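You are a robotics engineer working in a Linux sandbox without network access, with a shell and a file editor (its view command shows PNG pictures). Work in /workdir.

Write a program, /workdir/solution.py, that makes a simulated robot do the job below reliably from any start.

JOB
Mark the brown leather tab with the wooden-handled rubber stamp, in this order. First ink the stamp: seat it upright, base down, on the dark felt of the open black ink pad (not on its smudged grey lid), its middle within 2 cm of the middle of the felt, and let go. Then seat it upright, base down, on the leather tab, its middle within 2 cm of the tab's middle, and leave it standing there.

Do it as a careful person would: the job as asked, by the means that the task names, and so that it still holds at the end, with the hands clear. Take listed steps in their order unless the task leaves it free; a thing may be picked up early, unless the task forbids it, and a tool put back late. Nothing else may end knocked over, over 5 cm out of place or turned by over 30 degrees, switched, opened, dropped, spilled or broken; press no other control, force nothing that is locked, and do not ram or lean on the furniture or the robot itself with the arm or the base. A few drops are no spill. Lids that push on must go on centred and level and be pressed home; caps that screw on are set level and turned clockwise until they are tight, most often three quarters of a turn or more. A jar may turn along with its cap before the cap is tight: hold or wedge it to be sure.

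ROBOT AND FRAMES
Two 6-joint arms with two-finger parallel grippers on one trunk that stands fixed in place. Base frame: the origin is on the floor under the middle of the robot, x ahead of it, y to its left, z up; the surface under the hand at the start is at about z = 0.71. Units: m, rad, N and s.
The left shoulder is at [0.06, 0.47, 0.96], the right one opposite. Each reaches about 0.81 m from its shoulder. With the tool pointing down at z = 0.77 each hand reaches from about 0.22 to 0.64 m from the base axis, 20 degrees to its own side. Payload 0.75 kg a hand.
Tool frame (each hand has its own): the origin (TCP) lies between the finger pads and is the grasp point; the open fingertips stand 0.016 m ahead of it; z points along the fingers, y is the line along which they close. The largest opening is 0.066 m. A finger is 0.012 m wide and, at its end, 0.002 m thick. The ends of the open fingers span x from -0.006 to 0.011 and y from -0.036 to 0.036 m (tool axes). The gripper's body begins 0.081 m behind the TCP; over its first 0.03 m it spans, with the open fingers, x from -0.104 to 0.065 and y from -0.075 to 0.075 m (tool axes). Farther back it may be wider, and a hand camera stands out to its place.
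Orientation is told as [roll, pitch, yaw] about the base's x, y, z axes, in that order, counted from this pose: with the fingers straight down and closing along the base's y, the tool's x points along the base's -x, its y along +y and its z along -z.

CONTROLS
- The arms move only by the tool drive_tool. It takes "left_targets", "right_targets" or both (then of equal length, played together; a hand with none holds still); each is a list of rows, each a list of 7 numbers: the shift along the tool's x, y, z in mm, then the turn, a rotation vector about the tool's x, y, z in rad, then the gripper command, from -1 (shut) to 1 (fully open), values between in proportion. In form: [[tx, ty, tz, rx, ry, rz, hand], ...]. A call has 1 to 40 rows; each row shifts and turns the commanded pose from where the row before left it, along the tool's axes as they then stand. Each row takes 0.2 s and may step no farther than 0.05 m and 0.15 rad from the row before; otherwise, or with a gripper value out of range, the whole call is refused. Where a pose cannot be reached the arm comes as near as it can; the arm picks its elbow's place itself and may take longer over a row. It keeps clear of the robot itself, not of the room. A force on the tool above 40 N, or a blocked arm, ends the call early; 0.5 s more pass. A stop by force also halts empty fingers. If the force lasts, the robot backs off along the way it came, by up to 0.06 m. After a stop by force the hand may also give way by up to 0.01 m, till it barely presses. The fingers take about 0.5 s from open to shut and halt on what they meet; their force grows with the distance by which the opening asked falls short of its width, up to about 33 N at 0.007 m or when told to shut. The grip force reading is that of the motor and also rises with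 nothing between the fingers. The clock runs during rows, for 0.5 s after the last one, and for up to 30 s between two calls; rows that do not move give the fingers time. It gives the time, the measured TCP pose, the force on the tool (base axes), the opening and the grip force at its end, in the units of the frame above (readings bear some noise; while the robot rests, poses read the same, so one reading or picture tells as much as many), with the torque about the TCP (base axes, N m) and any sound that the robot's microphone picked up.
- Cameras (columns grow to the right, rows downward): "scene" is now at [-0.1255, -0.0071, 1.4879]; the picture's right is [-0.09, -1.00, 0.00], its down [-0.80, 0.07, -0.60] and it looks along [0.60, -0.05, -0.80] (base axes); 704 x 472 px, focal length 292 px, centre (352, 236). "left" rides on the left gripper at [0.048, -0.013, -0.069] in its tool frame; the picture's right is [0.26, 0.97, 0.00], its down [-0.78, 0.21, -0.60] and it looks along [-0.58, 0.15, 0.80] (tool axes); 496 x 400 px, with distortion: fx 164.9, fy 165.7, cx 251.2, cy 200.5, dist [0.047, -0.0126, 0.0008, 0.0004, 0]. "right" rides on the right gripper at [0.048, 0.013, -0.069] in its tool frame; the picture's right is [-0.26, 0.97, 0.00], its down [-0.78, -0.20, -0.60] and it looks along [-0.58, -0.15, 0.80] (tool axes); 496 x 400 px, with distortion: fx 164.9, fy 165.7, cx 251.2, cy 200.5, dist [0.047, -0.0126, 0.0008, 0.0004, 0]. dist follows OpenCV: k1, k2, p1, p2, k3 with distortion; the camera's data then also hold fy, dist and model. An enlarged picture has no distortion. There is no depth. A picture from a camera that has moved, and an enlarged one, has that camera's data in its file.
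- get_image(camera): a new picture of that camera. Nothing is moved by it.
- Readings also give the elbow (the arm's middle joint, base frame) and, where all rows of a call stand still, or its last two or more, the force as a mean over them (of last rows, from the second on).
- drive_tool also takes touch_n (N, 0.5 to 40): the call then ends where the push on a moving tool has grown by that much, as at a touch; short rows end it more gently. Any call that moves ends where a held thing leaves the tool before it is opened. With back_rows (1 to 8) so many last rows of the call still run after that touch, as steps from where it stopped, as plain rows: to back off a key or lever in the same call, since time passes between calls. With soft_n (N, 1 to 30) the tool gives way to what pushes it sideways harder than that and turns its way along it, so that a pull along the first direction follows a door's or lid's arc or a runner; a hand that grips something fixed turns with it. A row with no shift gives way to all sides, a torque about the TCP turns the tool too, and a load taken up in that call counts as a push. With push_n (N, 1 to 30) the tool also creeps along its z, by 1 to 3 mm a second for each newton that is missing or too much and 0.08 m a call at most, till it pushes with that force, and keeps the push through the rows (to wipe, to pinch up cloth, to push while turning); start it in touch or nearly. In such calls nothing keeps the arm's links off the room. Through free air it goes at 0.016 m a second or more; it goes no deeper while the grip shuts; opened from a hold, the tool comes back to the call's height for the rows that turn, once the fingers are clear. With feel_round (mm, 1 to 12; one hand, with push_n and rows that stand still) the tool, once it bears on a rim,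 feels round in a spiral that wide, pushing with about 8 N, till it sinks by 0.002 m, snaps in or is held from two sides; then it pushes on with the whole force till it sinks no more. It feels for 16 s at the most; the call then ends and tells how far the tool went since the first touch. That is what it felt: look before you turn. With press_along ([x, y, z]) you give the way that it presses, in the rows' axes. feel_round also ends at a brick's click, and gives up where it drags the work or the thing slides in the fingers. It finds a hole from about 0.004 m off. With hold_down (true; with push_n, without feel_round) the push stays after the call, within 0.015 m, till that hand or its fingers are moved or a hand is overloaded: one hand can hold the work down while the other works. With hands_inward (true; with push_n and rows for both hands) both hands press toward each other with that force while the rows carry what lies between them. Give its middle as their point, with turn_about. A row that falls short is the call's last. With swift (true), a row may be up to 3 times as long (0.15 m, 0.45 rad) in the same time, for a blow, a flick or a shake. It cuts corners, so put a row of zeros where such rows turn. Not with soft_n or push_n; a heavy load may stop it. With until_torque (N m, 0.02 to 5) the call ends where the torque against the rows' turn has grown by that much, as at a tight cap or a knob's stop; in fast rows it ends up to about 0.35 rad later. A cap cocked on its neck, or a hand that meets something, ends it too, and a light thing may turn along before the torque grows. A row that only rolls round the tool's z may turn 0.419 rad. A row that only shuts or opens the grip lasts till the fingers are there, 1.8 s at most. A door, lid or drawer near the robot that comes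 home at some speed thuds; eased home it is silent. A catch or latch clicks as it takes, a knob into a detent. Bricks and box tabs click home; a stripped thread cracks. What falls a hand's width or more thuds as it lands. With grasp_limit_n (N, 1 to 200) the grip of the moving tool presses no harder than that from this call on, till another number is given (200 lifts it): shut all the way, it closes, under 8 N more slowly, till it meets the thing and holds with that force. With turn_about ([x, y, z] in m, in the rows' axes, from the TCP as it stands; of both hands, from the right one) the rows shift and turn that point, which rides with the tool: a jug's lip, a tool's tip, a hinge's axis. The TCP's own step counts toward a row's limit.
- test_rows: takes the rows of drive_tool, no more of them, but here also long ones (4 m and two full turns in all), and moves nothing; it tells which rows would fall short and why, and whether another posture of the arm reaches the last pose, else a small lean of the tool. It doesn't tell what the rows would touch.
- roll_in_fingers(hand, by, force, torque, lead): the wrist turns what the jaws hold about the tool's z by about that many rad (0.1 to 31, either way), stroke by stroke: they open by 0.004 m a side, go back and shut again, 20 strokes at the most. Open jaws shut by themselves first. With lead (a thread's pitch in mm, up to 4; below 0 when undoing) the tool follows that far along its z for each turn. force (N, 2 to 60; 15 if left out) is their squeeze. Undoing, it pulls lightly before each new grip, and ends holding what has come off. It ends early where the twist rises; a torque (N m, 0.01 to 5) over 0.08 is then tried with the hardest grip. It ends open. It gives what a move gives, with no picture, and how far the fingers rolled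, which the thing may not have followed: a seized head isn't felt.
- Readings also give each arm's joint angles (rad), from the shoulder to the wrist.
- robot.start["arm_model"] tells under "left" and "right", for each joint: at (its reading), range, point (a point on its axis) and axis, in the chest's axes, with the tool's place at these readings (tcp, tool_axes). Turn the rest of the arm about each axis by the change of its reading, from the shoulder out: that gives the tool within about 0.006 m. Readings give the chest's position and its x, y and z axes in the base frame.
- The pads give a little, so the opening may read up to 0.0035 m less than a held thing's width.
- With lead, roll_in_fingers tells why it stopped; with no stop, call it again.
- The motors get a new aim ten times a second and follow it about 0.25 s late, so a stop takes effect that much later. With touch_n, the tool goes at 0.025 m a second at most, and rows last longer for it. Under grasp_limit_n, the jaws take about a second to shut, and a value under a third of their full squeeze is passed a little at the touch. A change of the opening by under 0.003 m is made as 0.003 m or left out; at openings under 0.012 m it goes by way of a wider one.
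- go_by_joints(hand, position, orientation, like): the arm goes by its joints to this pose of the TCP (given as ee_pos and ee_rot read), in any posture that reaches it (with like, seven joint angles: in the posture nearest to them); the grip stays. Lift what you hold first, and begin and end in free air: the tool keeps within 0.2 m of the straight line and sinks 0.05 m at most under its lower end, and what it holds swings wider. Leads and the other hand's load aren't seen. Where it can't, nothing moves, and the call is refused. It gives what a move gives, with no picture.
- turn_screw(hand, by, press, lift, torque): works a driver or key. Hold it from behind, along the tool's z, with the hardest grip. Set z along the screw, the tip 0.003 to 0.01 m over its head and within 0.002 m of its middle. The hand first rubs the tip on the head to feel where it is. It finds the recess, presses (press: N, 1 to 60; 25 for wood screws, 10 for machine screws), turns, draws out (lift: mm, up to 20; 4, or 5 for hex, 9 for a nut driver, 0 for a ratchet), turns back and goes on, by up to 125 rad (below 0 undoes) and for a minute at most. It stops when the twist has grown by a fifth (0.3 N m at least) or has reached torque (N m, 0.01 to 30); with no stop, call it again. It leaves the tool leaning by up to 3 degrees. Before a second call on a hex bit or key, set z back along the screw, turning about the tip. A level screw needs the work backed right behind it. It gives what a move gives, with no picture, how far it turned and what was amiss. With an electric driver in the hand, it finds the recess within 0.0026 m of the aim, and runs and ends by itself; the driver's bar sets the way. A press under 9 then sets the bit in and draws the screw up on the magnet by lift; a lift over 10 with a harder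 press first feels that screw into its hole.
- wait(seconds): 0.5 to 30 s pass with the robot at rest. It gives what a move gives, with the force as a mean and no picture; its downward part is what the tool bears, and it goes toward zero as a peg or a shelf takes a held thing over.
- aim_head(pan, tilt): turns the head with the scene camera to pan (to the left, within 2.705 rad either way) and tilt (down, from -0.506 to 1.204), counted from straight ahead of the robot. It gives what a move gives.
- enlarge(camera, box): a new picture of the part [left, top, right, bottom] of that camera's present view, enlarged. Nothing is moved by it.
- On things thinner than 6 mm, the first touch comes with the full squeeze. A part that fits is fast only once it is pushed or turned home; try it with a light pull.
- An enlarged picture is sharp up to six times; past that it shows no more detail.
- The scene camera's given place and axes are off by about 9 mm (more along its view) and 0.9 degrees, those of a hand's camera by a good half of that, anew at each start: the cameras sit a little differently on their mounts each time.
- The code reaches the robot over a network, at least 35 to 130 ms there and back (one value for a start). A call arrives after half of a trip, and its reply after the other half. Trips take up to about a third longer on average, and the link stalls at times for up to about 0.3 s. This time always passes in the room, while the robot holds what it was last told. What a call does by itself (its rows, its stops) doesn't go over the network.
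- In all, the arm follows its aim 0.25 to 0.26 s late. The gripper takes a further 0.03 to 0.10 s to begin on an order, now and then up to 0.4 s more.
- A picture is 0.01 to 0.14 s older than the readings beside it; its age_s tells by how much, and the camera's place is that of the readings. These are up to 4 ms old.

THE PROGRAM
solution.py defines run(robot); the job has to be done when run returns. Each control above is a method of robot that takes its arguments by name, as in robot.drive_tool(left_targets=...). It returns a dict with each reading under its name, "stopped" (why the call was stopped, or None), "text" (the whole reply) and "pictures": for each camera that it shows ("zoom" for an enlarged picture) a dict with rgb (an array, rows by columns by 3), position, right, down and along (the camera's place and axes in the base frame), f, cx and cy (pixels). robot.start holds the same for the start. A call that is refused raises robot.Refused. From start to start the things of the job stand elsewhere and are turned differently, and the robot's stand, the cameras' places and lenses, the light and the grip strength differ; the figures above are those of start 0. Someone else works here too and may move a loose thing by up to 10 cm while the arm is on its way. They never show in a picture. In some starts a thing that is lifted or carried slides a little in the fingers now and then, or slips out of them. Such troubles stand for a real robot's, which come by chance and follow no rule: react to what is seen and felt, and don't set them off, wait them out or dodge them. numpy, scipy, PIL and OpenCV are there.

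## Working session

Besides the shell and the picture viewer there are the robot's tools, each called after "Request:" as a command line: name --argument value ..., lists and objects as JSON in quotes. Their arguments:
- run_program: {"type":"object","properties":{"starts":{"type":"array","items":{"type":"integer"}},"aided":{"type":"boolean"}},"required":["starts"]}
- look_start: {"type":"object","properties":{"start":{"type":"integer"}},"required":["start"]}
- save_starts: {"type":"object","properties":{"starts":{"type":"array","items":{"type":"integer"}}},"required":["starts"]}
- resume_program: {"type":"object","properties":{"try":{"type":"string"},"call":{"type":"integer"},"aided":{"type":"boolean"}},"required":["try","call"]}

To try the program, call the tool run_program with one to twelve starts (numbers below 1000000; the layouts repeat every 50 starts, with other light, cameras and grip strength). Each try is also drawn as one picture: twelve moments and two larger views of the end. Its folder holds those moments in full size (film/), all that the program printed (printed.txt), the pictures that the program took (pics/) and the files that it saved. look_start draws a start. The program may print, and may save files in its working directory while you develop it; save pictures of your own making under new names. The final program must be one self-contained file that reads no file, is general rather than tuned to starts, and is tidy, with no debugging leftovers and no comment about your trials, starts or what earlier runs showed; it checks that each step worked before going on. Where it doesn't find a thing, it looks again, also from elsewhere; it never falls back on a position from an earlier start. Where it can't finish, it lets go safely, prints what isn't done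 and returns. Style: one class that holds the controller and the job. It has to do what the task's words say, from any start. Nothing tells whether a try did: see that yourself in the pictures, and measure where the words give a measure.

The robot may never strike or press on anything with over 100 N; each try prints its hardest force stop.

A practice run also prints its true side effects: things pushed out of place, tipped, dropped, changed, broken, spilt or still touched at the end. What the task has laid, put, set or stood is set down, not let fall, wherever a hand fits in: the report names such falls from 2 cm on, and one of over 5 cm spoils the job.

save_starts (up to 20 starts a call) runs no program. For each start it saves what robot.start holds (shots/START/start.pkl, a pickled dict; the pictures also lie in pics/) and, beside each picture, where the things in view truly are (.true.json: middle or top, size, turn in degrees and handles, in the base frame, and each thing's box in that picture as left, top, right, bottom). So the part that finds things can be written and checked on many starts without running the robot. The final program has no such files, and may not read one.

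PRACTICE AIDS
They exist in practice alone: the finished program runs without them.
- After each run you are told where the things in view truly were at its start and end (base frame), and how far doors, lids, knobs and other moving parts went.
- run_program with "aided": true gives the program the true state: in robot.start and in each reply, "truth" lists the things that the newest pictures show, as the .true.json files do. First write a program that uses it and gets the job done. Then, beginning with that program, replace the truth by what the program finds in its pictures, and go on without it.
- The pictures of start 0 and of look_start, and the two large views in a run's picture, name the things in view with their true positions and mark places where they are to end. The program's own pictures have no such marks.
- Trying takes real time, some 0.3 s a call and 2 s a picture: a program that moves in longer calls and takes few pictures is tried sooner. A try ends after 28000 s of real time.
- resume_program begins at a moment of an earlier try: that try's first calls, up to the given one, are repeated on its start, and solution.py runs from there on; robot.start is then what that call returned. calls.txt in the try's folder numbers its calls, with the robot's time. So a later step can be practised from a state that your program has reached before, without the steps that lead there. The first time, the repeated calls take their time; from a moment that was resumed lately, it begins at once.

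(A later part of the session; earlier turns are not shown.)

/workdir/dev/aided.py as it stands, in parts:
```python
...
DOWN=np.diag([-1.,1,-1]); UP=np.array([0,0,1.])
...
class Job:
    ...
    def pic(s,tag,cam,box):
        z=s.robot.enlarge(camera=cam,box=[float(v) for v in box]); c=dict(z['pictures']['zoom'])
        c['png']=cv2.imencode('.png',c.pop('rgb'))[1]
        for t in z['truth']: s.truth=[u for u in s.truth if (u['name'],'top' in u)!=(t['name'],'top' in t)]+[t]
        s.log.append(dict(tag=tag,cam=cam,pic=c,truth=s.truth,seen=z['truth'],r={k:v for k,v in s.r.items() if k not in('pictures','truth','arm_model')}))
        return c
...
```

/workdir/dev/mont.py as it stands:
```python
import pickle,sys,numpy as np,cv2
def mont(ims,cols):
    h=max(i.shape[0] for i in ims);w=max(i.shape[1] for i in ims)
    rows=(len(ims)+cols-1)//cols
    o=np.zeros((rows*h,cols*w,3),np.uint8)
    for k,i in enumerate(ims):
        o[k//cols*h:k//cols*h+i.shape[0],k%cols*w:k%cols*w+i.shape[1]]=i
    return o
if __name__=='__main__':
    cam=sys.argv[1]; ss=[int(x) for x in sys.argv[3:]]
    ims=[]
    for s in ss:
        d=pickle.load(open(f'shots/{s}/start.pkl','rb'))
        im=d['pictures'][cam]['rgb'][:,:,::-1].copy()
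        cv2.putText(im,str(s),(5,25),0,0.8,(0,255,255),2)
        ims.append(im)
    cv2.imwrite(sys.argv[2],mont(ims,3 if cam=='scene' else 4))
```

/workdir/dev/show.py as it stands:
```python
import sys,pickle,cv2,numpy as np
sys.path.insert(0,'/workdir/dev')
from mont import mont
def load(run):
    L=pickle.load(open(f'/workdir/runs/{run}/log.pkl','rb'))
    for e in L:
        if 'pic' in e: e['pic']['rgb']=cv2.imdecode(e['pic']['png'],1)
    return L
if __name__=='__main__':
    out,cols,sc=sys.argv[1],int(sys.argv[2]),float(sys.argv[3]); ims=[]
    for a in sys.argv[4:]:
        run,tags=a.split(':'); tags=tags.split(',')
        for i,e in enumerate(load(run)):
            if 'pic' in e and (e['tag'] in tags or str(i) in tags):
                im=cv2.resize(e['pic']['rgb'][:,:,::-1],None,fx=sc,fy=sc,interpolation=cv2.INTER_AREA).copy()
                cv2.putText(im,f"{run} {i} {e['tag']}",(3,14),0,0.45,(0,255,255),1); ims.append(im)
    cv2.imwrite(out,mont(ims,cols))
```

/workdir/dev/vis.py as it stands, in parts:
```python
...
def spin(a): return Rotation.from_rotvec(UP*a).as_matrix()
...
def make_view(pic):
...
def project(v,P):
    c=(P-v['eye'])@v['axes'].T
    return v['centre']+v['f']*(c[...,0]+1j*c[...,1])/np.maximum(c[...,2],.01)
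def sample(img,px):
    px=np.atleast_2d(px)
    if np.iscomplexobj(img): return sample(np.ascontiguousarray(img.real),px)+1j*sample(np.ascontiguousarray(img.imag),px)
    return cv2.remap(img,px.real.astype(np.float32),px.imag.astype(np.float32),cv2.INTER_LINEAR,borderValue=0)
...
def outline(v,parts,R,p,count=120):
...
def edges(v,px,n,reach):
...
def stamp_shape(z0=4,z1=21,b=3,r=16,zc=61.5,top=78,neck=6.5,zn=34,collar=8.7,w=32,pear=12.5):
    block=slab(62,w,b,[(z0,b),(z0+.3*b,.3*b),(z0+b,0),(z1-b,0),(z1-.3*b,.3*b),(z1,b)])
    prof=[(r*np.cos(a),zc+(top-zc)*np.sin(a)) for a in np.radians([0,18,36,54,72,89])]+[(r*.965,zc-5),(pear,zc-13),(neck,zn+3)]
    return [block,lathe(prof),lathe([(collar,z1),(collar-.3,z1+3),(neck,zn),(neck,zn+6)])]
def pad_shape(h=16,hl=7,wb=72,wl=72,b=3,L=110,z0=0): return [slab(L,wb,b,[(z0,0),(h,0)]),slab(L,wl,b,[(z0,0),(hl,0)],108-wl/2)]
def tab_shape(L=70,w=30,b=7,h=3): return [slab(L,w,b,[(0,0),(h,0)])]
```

View /workdir/dev/m1.png

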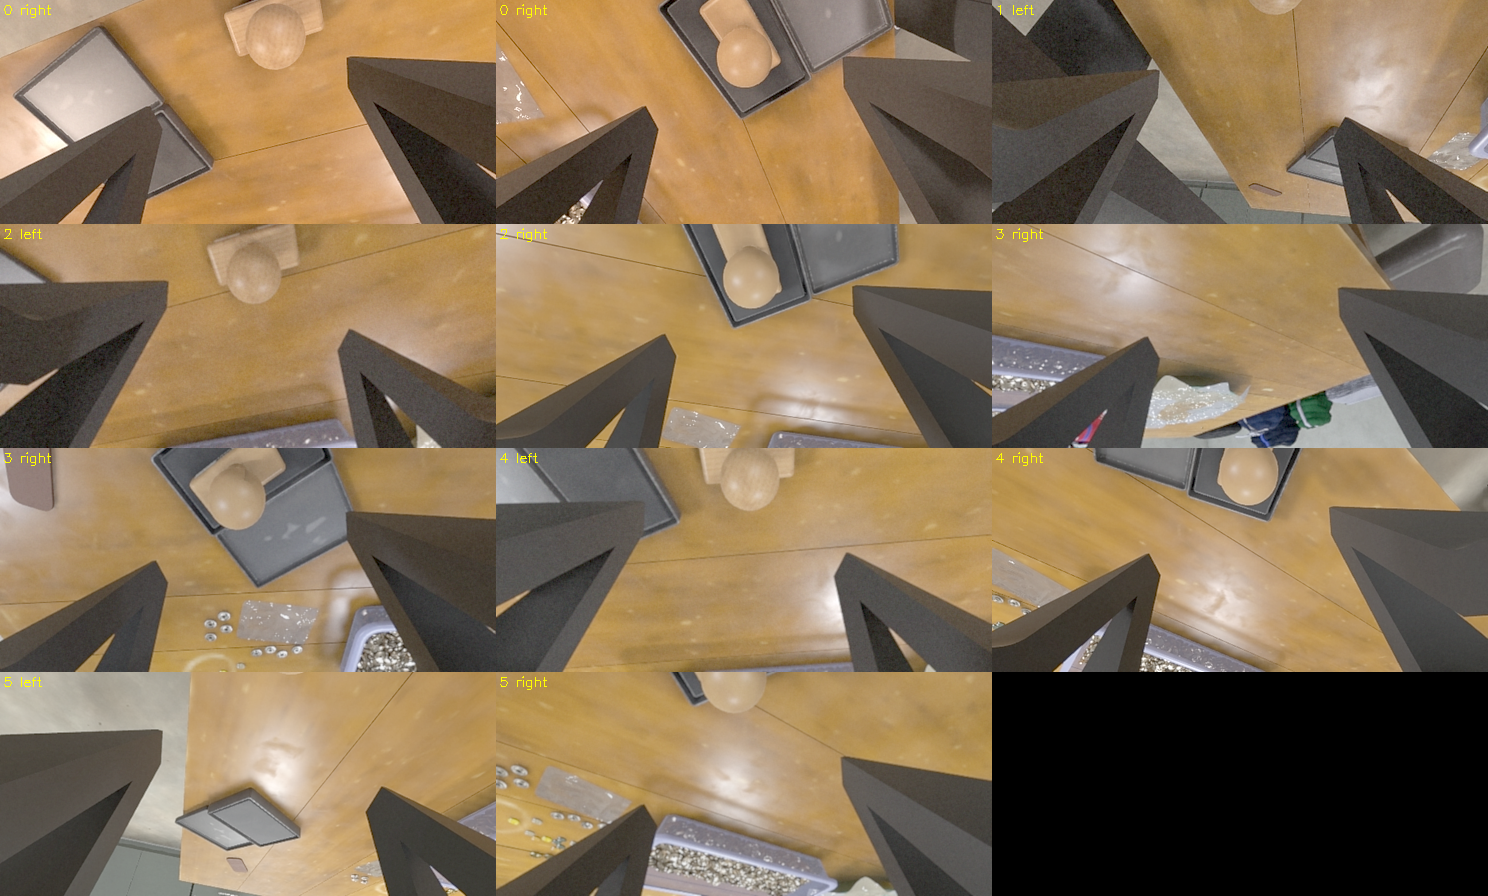

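```bash
cd /workdir; cat > dev/fingerfit.py <<'E'
import sys; sys.path.insert(0,'dev')
from show import *; from vis import *
from scipy.optimize import least_squares
np.set_printoptions(precision=1,suppress=True,linewidth=200)
views=[]
def toolview(pic,r,h):
    v=make_view(pic); p=np.array(r[h+'_ee_pos']); R=Rotation.from_euler('xyz',r[h+'_ee_rot']).as_matrix()@DOWN
    v['eye']=R.T@(v['eye']-p); v['axes']=v['axes']@R; v['m']=np.array([1,1 if h=='right' else -1,1]); return v
for s in range(6):
    seen=set()
    for e in load(f'005_start{s}'):
        if e['tag']=='far' and e['cam'] not in seen: seen.add(e['cam']); views.append((f'z{s}'+e['cam'],toolview(e['pic'],e['r'],e['cam'])))
for s in range(30):
    d=pickle.load(open(f'shots/{s}/start.pkl','rb'))
    for h in('left','right'):
        c=dict(d['pictures'][h]); K=np.array([[c['f'],0,c['cx']-.5],[0,c['fy'],c['cy']-.5],[0,0,1]])
        f=c['f']*1.5; K2=np.array([[f,0,247.5],[0,f,300-.5],[0,0,1]])
        m1,m2=cv2.initUndistortRectifyMap(K,c['dist'],None,K2,(496,400),cv2.CV_32FC1)
        c['rgb']=cv2.remap(c['rgb'],m1,m2,cv2.INTER_CUBIC); c.update(f=f,cx=248,cy=300)
        views.append((f'{s}{h}',toolview(c,d,h)))
print(np.array([v['eye']*v['m']*1000 for _,v in views[:14]]))
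def pts(par,m):
    P=[];T=[]
    for q,sg in((par[:8],1),(par[8:],-1)):
        A,B,C,D=np.array([[q[0],q[1],0],[q[2],q[3],16],[q[4],q[5],16],[q[6],q[7],-8]])/1000*[1,sg,1]*m
        for a,b,n in((A,B,12),(B,C,6),(C,D,12)):
            for t in np.linspace(.15,.85,n): P.append(a+(b-a)*t); T.append((b-a)*sg*m[1])
    return np.array(P),np.array(T)
def normals(v,P,T):
    d=project(v,P+T*.01)-project(v,P); return -1j*d/abs(d)
par=np.array([13,40,9,34,-1,34,-8,36.]*2)
offs=np.zeros((len(views),3))
g=np.arange(-.02,.0201,.001); O=np.array([[x,y,z] for x in g for y in g[8:-8] for z in g[::2]])
def coarse(v,P,T,k):
    n=normals(v,P,T)*SG; L=v['layers'][...,2]; px=project(v,P+O[:,None])
    dark=np.clip(sample(L,px+k*n)-sample(L,px-k*n),-.5,.5)
    sc=dark.mean(1); return O[sc.argmax()],sc.max()
v=views[0][1]; P,T=pts(par,v['m']); n=normals(v,P,T); SG=np.sign(((project(v,P[:30])-project(v,P[:30].mean(0)))*np.conj(n[:30])).real.mean()); print(SG)
for it,reach in enumerate((6,4,3,2,2,1.5,1.5)):
    obs=[]
    for i,(nm,v) in enumerate(views):
        P,T=pts(par,v['m'])
        if it in(0,2): offs[i],_=coarse(v,P,T,6 if it==0 else 2.5)
        n=normals(v,P+offs[i],T); px=project(v,P+offs[i]); o,w=edges(v,px,n,reach); obs.append((px+o*n,n,w))
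    PM={s:None for s in(1,-1)}
    def res(x):
        for s in PM: PM[s]=pts(x[:16],np.array([1,s,1]))[0]
        o=x[16:].reshape(-1,3)/1000; M=np.array([v['m'] for _,v in views])
        return np.concatenate([((project(v,PM[v['m'][1]]+o[i])-obs[i][0])*np.conj(obs[i][1])).real*obs[i][2] for i,(_,v) in enumerate(views)]+[o.ravel()/.02,(o*M)[10:].mean(0)*3000])
    x=least_squares(res,np.r_[par,offs.ravel()*1000],loss='soft_l1',f_scale=.5,max_nfev=6).x
    par=x[:16]; offs=x[16:].reshape(-1,3)/1000; r=res(x)[:len(views)*60].reshape(-1,60)
    print(par,'rms',np.sqrt((r**2).mean()).round(2),'std',offs.std(0)*1000,'max',np.abs(offs).max(0)*1000,flush=True)
print(np.sqrt((r**2).mean(1))*10)
for i in range(22): print(views[i][0],offs[i]*1000,(views[i][1]['eye']-offs[i])*views[i][1]['m']*1000)
E=np.array([(v['eye']-offs[i])*v['m']*1000 for i,(_,v) in enumerate(views)]); print('true eye',E.mean(0),E.std(0))
ims=[]
for i in range(0,20):
    v=views[i][1]; im=v['rgb'][:,:,::-1].copy(); P,T=pts(par,v['m'])
    for q in project(v,P+offs[i]): cv2.circle(im,(int(round(q.real)),int(round(q.imag))),1,(0,255,0),-1)
    ims.append(im[180:390,60:440])
cv2.imwrite('dev/m1.png',mont(ims,4))
E
OMP_NUM_THREADS=1 python3 dev/fingerfit.py
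```

```text
[[ 47.   12.  -69.1]
 [ 47.5  12.3 -69.2]
 [ 48.6  12.8 -68.6]
 [ 48.5  13.8 -69.6]
 [ 46.6  12.4 -69.1]
 [ 47.7  12.1 -68.9]
 [ 48.3  11.3 -69.5]
 [ 47.7  13.2 -69.2]
 [ 47.4  13.3 -69.7]
 [ 47.5  12.4 -68.9]
 [ 46.4  12.2 -70. ]
 [ 48.   12.9 -69.2]
 [ 48.8  12.5 -69.8]
 [ 48.1  13.4 -69.3]]
-1.0
[13.3 40.5  9.8 34.2 -0.9 34.3 -8.1 36.2 13.1 40.3  9.2 35.3 -1.1 35.2 -8.  36.3] rms 1.62 std [4.8 3.2 5.5] max [15.2  7.8 13.9]
[13.3 40.6  9.8 34.2 -0.7 34.2 -8.3 36.2 13.2 40.5  9.3 35.2 -0.9 35.2 -8.4 36.8] rms 1.17 std [4.7 3.2 5.3] max [15.2  8.  13.1]
[13.4 40.8  9.8 34.5 -0.9 34.4 -8.4 36.4 13.2 40.6  9.2 35.5 -1.  35.5 -8.3 37. ] rms 0.62 std [4.8 3.3 5.3] max [15.3  8.5 13.8]
[13.3 40.9  9.8 34.5 -0.8 34.4 -8.5 36.4 13.2 40.9  9.3 35.5 -0.9 35.5 -8.4 37. ] rms 0.54 std [4.8 3.3 5.3] max [15.5  8.7 13.4]
[13.3 40.9  9.8 34.5 -0.8 34.5 -8.5 36.4 13.2 40.9  9.3 35.5 -0.9 35.5 -8.4 37. ] rms 0.48 std [4.8 3.3 5.3] max [15.5  8.7 13.4]
[13.3 40.9  9.8 34.5 -0.8 34.5 -8.5 36.4 13.2 40.9  9.3 35.5 -0.9 35.5 -8.4 37. ] rms 0.44 std [4.8 3.3 5.3] max [15.5  8.7 13.4]
[ 12.4  40.6   9.2  33.1  -0.9  33.1 -10.2  35.6  12.1  41.1   8.8  33.5  -1.   33.5  -9.5  35.8] rms 0.43 std [4.6 3.1 5.1] max [12.6  8.1 13.7]
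[8.  4.  4.3 2.1 3.5 4.4 1.5 2.8 2.3 3.7 7.2 1.7 3.1 4.3 2.2 3.3 5.2 5.7 1.4 2.9 1.6 8.4 5.  3.4 4.5 3.1 4.6 2.9 3.5 6.5 1.7 2.7 4.5 5.2 2.8 1.7 2.1 4.2 2.1 2.1 2.4 4.1 3.1 4.3 3.2 4.8 7.6 5.3 5.
 5.5 1.7 7.2 2.8 6.4 2.1 2.8 2.3 6.9 2.4 2.6 2.9 5.4 3.1 6.  3.  9.8 3.2 3.7 2.7]
z0right [ 4.1 -0.6 -1. ] [ 42.9  12.6 -68.1]
z1left [-0.1  2.1  1.2] [ 47.6  14.4 -70.5]
z2left [3.5 0.2 6.7] [ 45.2  13.1 -75.3]
z2right [1.6 5.6 2.2] [ 46.9   8.3 -71.8]
z3right [1.2 0.1 0.4] [ 45.4  12.2 -69.5]
z4left [ 5.7 -2.5 -2.3] [ 42.    9.6 -66.5]
z4right [ 2.5 -2.2  5.7] [ 45.7  13.6 -75.2]
z5left [  8.8   2.5 -11.4] [ 39.   15.7 -57.8]
z5right [-1.8 -1.2 -7.3] [ 49.1  14.5 -62.4]
0left [-5.  -2.4  3.8] [ 52.4  10.  -72.6]
0right [ 3.7 -0.3 -2.4] [ 42.8  12.5 -67.6]
1left [0.3 1.6 0.6] [ 47.6  14.4 -69.8]
1right [ 2.4 -4.1  1.2] [ 46.4  16.6 -71. ]
2left [ 3.  -0.1  5.3] [ 45.1  13.3 -74.6]
2right [2.  5.4 1.8] [ 47.    8.2 -71.5]
3left [-2.  -0.9 -5.6] [ 50.3  11.5 -63.5]
3right [ 1.4  1.3 -0.8] [ 45.6  12.4 -68.9]
4left [ 5.4 -2.8 -3.3] [ 42.1   9.4 -65.9]
4right [ 1.4 -2.1  5.3] [ 45.9  13.6 -74.9]
5left [  9.2   2.6 -12.3] [ 39.1  15.4 -57. ]
5right [-0.8 -0.8 -8.2] [ 49.1  14.8 -61.8]
6left [ 0.5  4.3 -3.2] [ 46.7  17.4 -66.1]
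true eye [ 47.4  12.9 -69.3] [4.6 3.  5.1]
```

View /workdir/dev/m1.png

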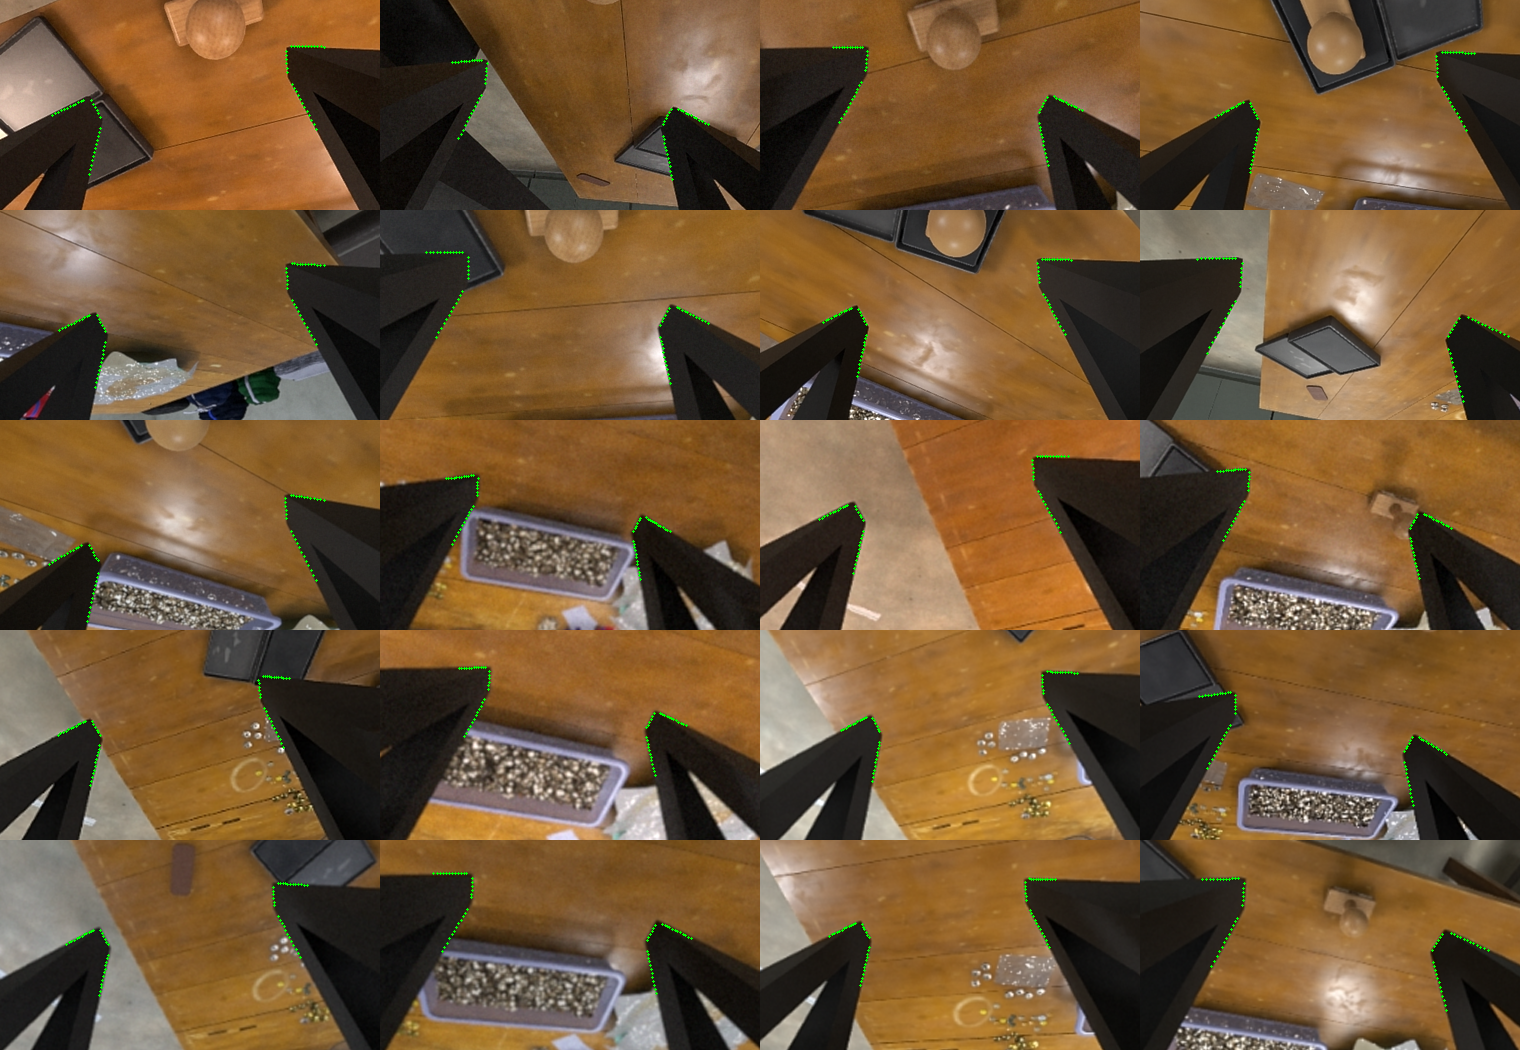

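```bash
cd /workdir; cat > dev/t.py <<'E'
import json,numpy as np,cv2,pickle,sys
sys.path.insert(0,'dev')
from vis import *
np.set_printoptions(precision=2,suppress=True,linewidth=200)
names={}
for s in range(30):
    t=json.load(open(f'shots/{s}/pics/000_scene.true.json'))['things']
    g=lambda n,k:[np.array(x[k]).ravel()[:2] for x in t if x['name']==n and k in x][0]
    a,b,c=g('rubber stamp','handles'),g('ink pad','top'),g('leather tab','centre')
    out=[]
    for path in ([a],[b],[c],np.linspace(a,b,20),np.linspace(b,c,20)):
        best=(9,'')
        for x in t:
            if x['name'] in('rubber stamp','ink pad','leather tab') or 'foot_top_z' not in x or x['foot_top_z'][1]<.722 or x['foot_top_z'][0]<.69: continue
            y=np.radians(x['yaw']); R=np.array([[np.cos(y),np.sin(y)],[-np.sin(y),np.cos(y)]])
            d=np.maximum(np.abs((np.array(path)-x['centre'][:2])@R.T)-np.array(x['size'][:2])/2,0)
            best=min(best,(np.linalg.norm(d,axis=1).min(),x['name'][:8]+'%.0f'%((x['foot_top_z'][1]-.71)*1000)))
        out.append('%3.0f %-11s'%(best[0]*1000,best[1]))
    print(s,*out)
E
python3 dev/t.py; grep -n "push" runs/005_start0/calls.txt | head -3 | cut -c1-600; python3 - <<'E'
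import sys; sys.path.insert(0,'/workdir/dev')
from show import *
L=load('005_start0'); print(L[11]['r']['text']); 
import pickle; d=pickle.load(open('/workdir/shots/0/start.pkl','rb')); print(d['arm_model']['right'])
E
```

```text
0 260 snap tra48  181 snap tra48  326 snap tra48  181 snap tra48  181 snap tra48 
1 153 snap tra48  112 snap tra48  344 snap tra48  102 snap tra48  112 snap tra48 
2 179 snap tra48  193 snap tra48  308 snap tra48  179 snap tra48  193 snap tra48 
3 285 snap tra48  175 snap tra48  296 snap tra48  172 snap tra48  175 snap tra48 
4 238 snap tra48  238 snap tra48  286 snap tra48  238 snap tra48  238 snap tra48 
5 9000             9000             9000             9000             9000            
6 138 snap tra48  230 snap tra48  169 snap tra48  138 snap tra48  169 snap tra48 
7 110 snap tra48  240 snap tra48  201 snap tra48  110 snap tra48  181 snap tra48 
8  46 snap tra48  234 snap tra48  314 snap tra48   46 snap tra48  232 snap tra48 
9 182 snap tra48  157 snap tra48  314 snap tra48  157 snap tra48  157 snap tra48 
10  41 snap tra48  268 snap tra48  228 snap tra48   41 snap tra48  190 snap tra48 
11  67 snap tra48  152 snap tra48  333 snap tra48   67 snap tra48  152 snap tra48 
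12 191 snap tra48  154 snap tra48  213 snap tra48  154 snap tra48  154 snap tra48 
13  61 snap tra48  142 snap tra48  339 snap tra48   61 snap tra48  142 snap tra48 
14 109 snap tra48  269 snap tra48  191 snap tra48  109 snap tra48  186 snap tra48 
15 242 snap tra48  194 snap tra48  204 snap tra48  194 snap tra48  180 snap tra48 
16 278 snap tra48  151 snap tra48  370 snap tra48  151 snap tra48  151 snap tra48 
17 104 snap tra48  202 snap tra48  153 snap tra48  104 snap tra48  137 snap tra48 
18  94 snap tra48  154 snap tra48  331 snap tra48   92 snap tra48  154 snap tra48 
19 258 snap tra48  168 snap tra48  309 snap tra48  168 snap tra48  167 snap tra48 
20 263 snap tra48  133 snap tra48  264 snap tra48  133 snap tra48  133 snap tra48 
21 136 snap tra48  155 snap tra48  256 snap tra48  136 snap tra48  155 snap tra48 
22 180 snap tra48   82 snap tra48  342 snap tra48   82 snap tra48   82 snap tra48 
23 9000             9000             9000             9000             9000            
24 236 snap tra48  182 snap tra48  115 snap tra48  182 snap tra48  109 snap tra48 
25  74 snap tra48  174 snap tra48  268 snap tra48   74 snap tra48  174 snap tra48 
26 276 snap tra48  148 snap tra48  307 snap tra48  148 snap tra48  148 snap tra48 
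27 9000             9000             9000             9000             9000            
28 260 snap tra48   75 snap tra48  226 snap tra48   75 snap tra48   75 snap tra48 
29 273 snap tra48  284 snap tra48  140 snap tra48  267 snap tra48  140 snap tra48 
t: 26.6
left_ee_pos: [0.3625, 0.4193, 0.975]
left_ee_rot: [-0.014, 0.012, 0.003]
left_wrist_force: [6.5, -1.7, -2.2]
left_mean force: [5.99, -1.11, -1.72]
left_moment: [0.08, 0.03, 0.02]
left_opening: 0.066
left_gripper_force: 0.1
left_joint angles: [0.157, -0.122, 0.0, 1.998, 0.016, 1.276, 0.155]
left_elbow: [0.0819, 0.466, 1.2648]
right_ee_pos: [0.3308, -0.097, 0.785]
right_ee_rot: [0.0, -0.012, 0.227]
right_wrist_force: [-1.4, 0.1, 7.0]
right_mean force: [0.81, 1.98, 8.29]
right_moment: [-0.22, -0.02, 0.0]
right_opening: 0.0282
right_gripper_force: 33.3
right_joint angles: [0.946, 0.62, 0.0, 1.614, -0.009, 0.897, 0.723]
right_elbow: [0.1899, -0.2889, 1.1702]
right joints allow a turn about the tool's z of: [2.269, -3.665]
chest position: [0.0, -0.0001, 0.9598]
chest axes: [[1.0, 0.0, 0.0001], [0.0, 1.0, 0.0], [-0.0001, 0.0, 1.0]]
head pan, tilt: [-0.002, 0.97]
{'at': [0.23859, -0.10577, 0.0, 2.14833, -0.00157, 1.10881, 0.23632], 'range': [[-3.05433, 3.05433], [-1.81514, 1.22173], [0.0, 0.0], [0.03491, 3.10669], [-3.05433, 3.05433], [-1.8326, 2.19911], [-3.05433, 3.05433]], 'point': [[0.06, -0.47, -0.0481], [0.06, -0.47, 0.0], [0.06, -0.47, 0.0], [0.0868, -0.4635, 0.3046], [0.2599, -0.4214, 0.2137], [0.3464, -0.4004, 0.1683], [0.3454, -0.4007, 0.0635]], 'axis': [[0.0, 0.0, 1.0], [-0.2363, 0.9717, 0.0], [0.0, 0.0, 0.0], [-0.2363, 0.9717, 0.0], [0.8655, 0.2105, -0.4545], [-0.237, 0.9715, -0.0015], [-0.0092, -0.0037, -1.0]], 'slides': [False, False, False, False, False, False, False], 'tcp': [0.3446, -0.4011, -0.0315], 'tool_axes':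 [[-1.0, -0.0022, 0.0084], [-0.0022, 1.0, -0.0037], [-0.0084, -0.0037, -1.0]]}
```

```bash
cd /workdir; cat > dev/t.py <<'E'
import sys; sys.path.insert(0,'dev')
from show import *; from vis import *
np.set_printoptions(precision=2,suppress=True,linewidth=200)
stamp=stamp_shape(z0=4,z1=18.5,b=3.5,r=16,zc=62,top=78,neck=7.5,zn=36,w=31.5,pear=11.5); pad=pad_shape(16,8,69,72.5,3,108.5); tab=tab_shape(70,30,8,3)
def loc(v,parts,R,p):
    P,n=outline(v,parts,R,p,80); g=np.arange(-.035,.0351,.002); O=np.array([[x,y,0] for x in g for y in g])
    f=cv2.GaussianBlur(v['field'].real,(0,0),2)+1j*cv2.GaussianBlur(v['field'].imag,(0,0),2)
    sc=(sample(f,project(v,P+O[:,None]))*np.conj(n*n)).real.mean(1)
    return fit(v,parts,R,p+O[sc.argmax()],[.01,.01,.008,.05,.05,.1])
def col(v,P):
    x=sample(v['rgb'].astype(np.float32)+8,project(v,P))[0]; x=np.median(x,0); return np.array([np.log(x[0]/x[1]),np.log(x[1]/x[2]),np.log(x.sum())])
def grid(a,b,z,y0=0): return np.array([[x,y+y0,z] for x in np.linspace(-a,a,5) for y in np.linspace(-b,b,4)])/1000
for s in range(6):
    for e in load(f'005_start{s}'):
        if e['tag'] not in('survey0','far','view'): continue
        v=make_view(e['pic']); H,W=v['open'].shape
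        x=e['pic']['rgb'][::4,::4].reshape(-1,3)+8.; f=np.c_[np.log(x[:,0]/x[:,1]),np.log(x[:,1]/x[:,2]),np.log(x.sum(1))]
        k=f[:,0]+f[:,1]; T=np.median(f[k>np.percentile(k,60)],0)
        o=f"{s} {e['tag'][:4]} T{T}"
        for name,key,parts in(('rubber stamp','handles',stamp),('ink pad','top',pad),('leather tab','centre',tab)):
            t=[t for t in e['truth'] if t['name']==name and key in t][0]; p=np.array(t[key],float).ravel(); p[2]=t['foot_top_z'][0] if key=='handles' else .71; R=spin(np.radians(t['yaw']))
            q=project(v,p)
            if not(20<q.real<W-20 and 20<q.imag<H-20) or (e['tag']=='view' and key=='handles'): continue
            R,p,sc,_=loc(v,parts,R,p)
            if sc<.5: continue
            if key=='handles': o+=f" | S{sc:.2f} {col(v,grid(25,10,18)@R.T+p)-T} {col(v,grid(8,8,62)@R.T+p)-T}"
            elif key=='top': o+=f" | P{sc:.2f} {col(v,grid(44,25,14)@R.T+p)-T} {col(v,grid(44,25,2,72)@R.T+p)-T}"
            else: o+=f" | T{sc:.2f} {col(v,grid(28,10,3)@R.T+p)-T} ring{col(v,grid(28,10,3)@R.T+p)-col(v,grid(60,40,3)@R.T+p)}"
        print(o)
E
OMP_NUM_THREADS=1 python3 dev/t.py
```

```text
0 surv T[0.35 0.67 5.64] | S0.68 [-0.11 -0.34  0.07] [-0.1  -0.28  0.16]
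0 surv T[0.38 0.86 5.68] | S0.75 [-0.14 -0.53  0.04] [-0.12 -0.49  0.12] | P0.66 [-0.38 -0.86 -0.56] [-0.37 -0.86 -0.42] | T0.92 [-0.06 -0.66 -0.19] ring[-0.05 -0.4  -0.16]
0 far T[0.5  0.81 5.77] | S0.87 [-0.1  -0.34  0.22] [-0.11 -0.35  0.32] | P0.72 [-0.25 -0.63 -1.08] [-0.36 -0.72  0.34]
0 view T[0.5  0.79 5.67]
0 far T[0.52 0.92 5.73] | S0.92 [-0.11 -0.44  0.21] [-0.12 -0.42  0.3 ] | P0.87 [-0.37 -0.81 -0.65] [-0.38 -0.85 -0.2 ]
0 view T[0.51 0.88 5.52] | T0.89 [-0.03 -0.55 -0.15] ring[ 0.01 -0.32  0.04]
1 surv T[0.38 0.73 5.53] | S0.76 [-0.16 -0.49  0.37] [-0.1  -0.32  0.28]
1 surv T[0.4  0.86 5.56] | P0.94 [-0.38 -0.87 -0.46] [-0.37 -0.85 -0.21] | T0.94 [-0.06 -0.66 -0.17] ring[-0.02 -0.21 -0.09]
1 far T[0.39 0.79 5.51] | S0.70 [-0.1  -0.38  0.26] [-0.12 -0.38  0.35] | T0.72 [-0.08 -0.6  -0.08] ring[-0.04 -0.27 -0.21]
1 view T[0.41 0.85 5.52] | P0.60 [-0.37 -0.85 -0.31] [-0.39 -0.86  0.62]
2 surv T[0.36 0.68 5.67] | S0.67 [-0.15 -0.43  0.23] [-0.08 -0.3   0.18] | P0.82 [-0.33 -0.72 -0.64] [-0.35 -0.68 -0.25]
2 surv T[0.38 0.82 5.68] | P0.83 [-0.38 -0.84 -0.64] [-0.38 -0.82 -0.28] | T0.53 [-0.03 -0.63 -0.46] ring[0.03 0.01 0.  ]
2 far T[0.41 0.83 5.59] | S0.82 [-0.1  -0.43  0.17] [-0.11 -0.45  0.27]
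2 view T[0.41 0.77 5.56] | P0.60 [-0.25 -0.4  -0.48] [-0.38 -0.61 -0.27]
2 far T[0.36 0.74 5.65] | S0.94 [-0.1  -0.35  0.26] [-0.11 -0.37  0.32] | P0.94 [-0.37 -0.78 -0.58] [-0.36 -0.76 -0.22]
2 view T[0.34 0.67 5.56] | T0.78 [-0.03 -0.49 -0.1 ] ring[-0.02 -0.22  0.02]
3 surv T[0.35 0.62 5.63] | S0.68 [-0.12 -0.37  0.24] [-0.07 -0.26  0.26]
3 surv T[0.37 0.75 5.64] | P0.88 [-0.38 -0.79 -0.41] [-0.37 -0.78 -0.2 ] | T0.94 [-0.05 -0.58 -0.16] ring[-0.05 -0.49 -0.17]
3 far T[0.32 0.54 5.65] | S0.84 [-0.06 -0.22  0.03] [-0.07 -0.22  0.12]
3 view T[0.31 0.5  5.6 ]
3 far T[0.35 0.75 5.56] | S0.88 [-0.12 -0.41  0.29] [-0.13 -0.42  0.33] | P0.84 [-0.26 -0.67 -0.44] [-0.38 -0.8  -0.07] | T0.85 [-0.11 -0.67 -0.02] ring[ 0.   -0.1   0.02]
3 view T[0.35 0.7  5.56] | T0.94 [-0.04 -0.55 -0.24] ring[-0.06 -0.34 -0.17]
4 surv T[0.38 0.64 5.71] | S0.70 [-0.11 -0.36  0.25] [-0.08 -0.25  0.25] | P0.90 [-0.34 -0.65 -0.61] [-0.33 -0.63 -0.24]
4 surv T[0.41 0.83 5.73] | P0.90 [-0.38 -0.84 -0.62] [-0.37 -0.82 -0.25] | T0.96 [-0.05 -0.63 -0.2 ] ring[-0.03 -0.57 -0.16]
4 far T[0.36 0.75 5.7 ] | S0.66 [-0.09 -0.38  0.22] [-0.11 -0.39  0.31]
4 view T[0.3  0.47 5.69] | T0.79 [-0.04 -0.35 -0.02] ring[ 0.   -0.23  0.44]
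4 far T[0.36 0.7  5.72] | S0.91 [-0.1  -0.31  0.22] [-0.1  -0.31  0.27] | P0.91 [-0.35 -0.7  -0.55] [-0.36 -0.7  -0.17]
4 view T[0.36 0.66 5.66] | P0.55 [-0.35 -0.68 -0.24] [-0.09 -0.27 -0.11] | T0.82 [-0.03 -0.45 -0.29] ring[ 0.01 -0.3  -0.13]
5 surv T[0.31 0.59 5.81] | S0.82 [-0.17 -0.42  0.36] [-0.07 -0.21  0.15] | P0.92 [-0.33 -0.61 -0.45] [-0.29 -0.58 -0.37]
5 surv T[0.36 0.76 5.72] | P0.93 [-0.38 -0.77 -0.41] [-0.36 -0.75 -0.22] | T0.96 [-0.03 -0.54 -0.19] ring[-0.04 -0.5  -0.2 ]
5 far T[0.36 0.71 5.75] | S0.83 [-0.07 -0.29  0.01] [-0.09 -0.31  0.13] | P0.91 [-0.36 -0.72  0.04] [-0.36 -0.71  0.17] | T0.92 [-0.16 -0.6   0.15] ring[-0.01 -0.21 -0.2 ]
5 view T[0.32 0.55 5.61]
5 far T[0.36 0.79 5.68] | S0.87 [-0.12 -0.4   0.22] [-0.13 -0.42  0.28] | P0.78 [-0.36 -0.82 -0.58] [ nan  nan -inf]
5 view T[0.36 0.74 5.75] | T0.92 [-0.05 -0.55 -0.24] ring[ 0.02 -0.26  0.02]/workdir/dev/t.py:11: RuntimeWarning: invalid value encountered in scalar divide
  x=sample(v['rgb'].astype(np.float32)+8,project(v,P))[0]; x=np.median(x,0); return np.array([np.log(x[0]/x[1]),np.log(x[1]/x[2]),np.log(x.sum())])
/workdir/dev/t.py:11: RuntimeWarning: divide by zero encountered in log
  x=sample(v['rgb'].astype(np.float32)+8,project(v,P))[0]; x=np.median(x,0); return np.array([np.log(x[0]/x[1]),np.log(x[1]/x[2]),np.log(x.sum())])
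```

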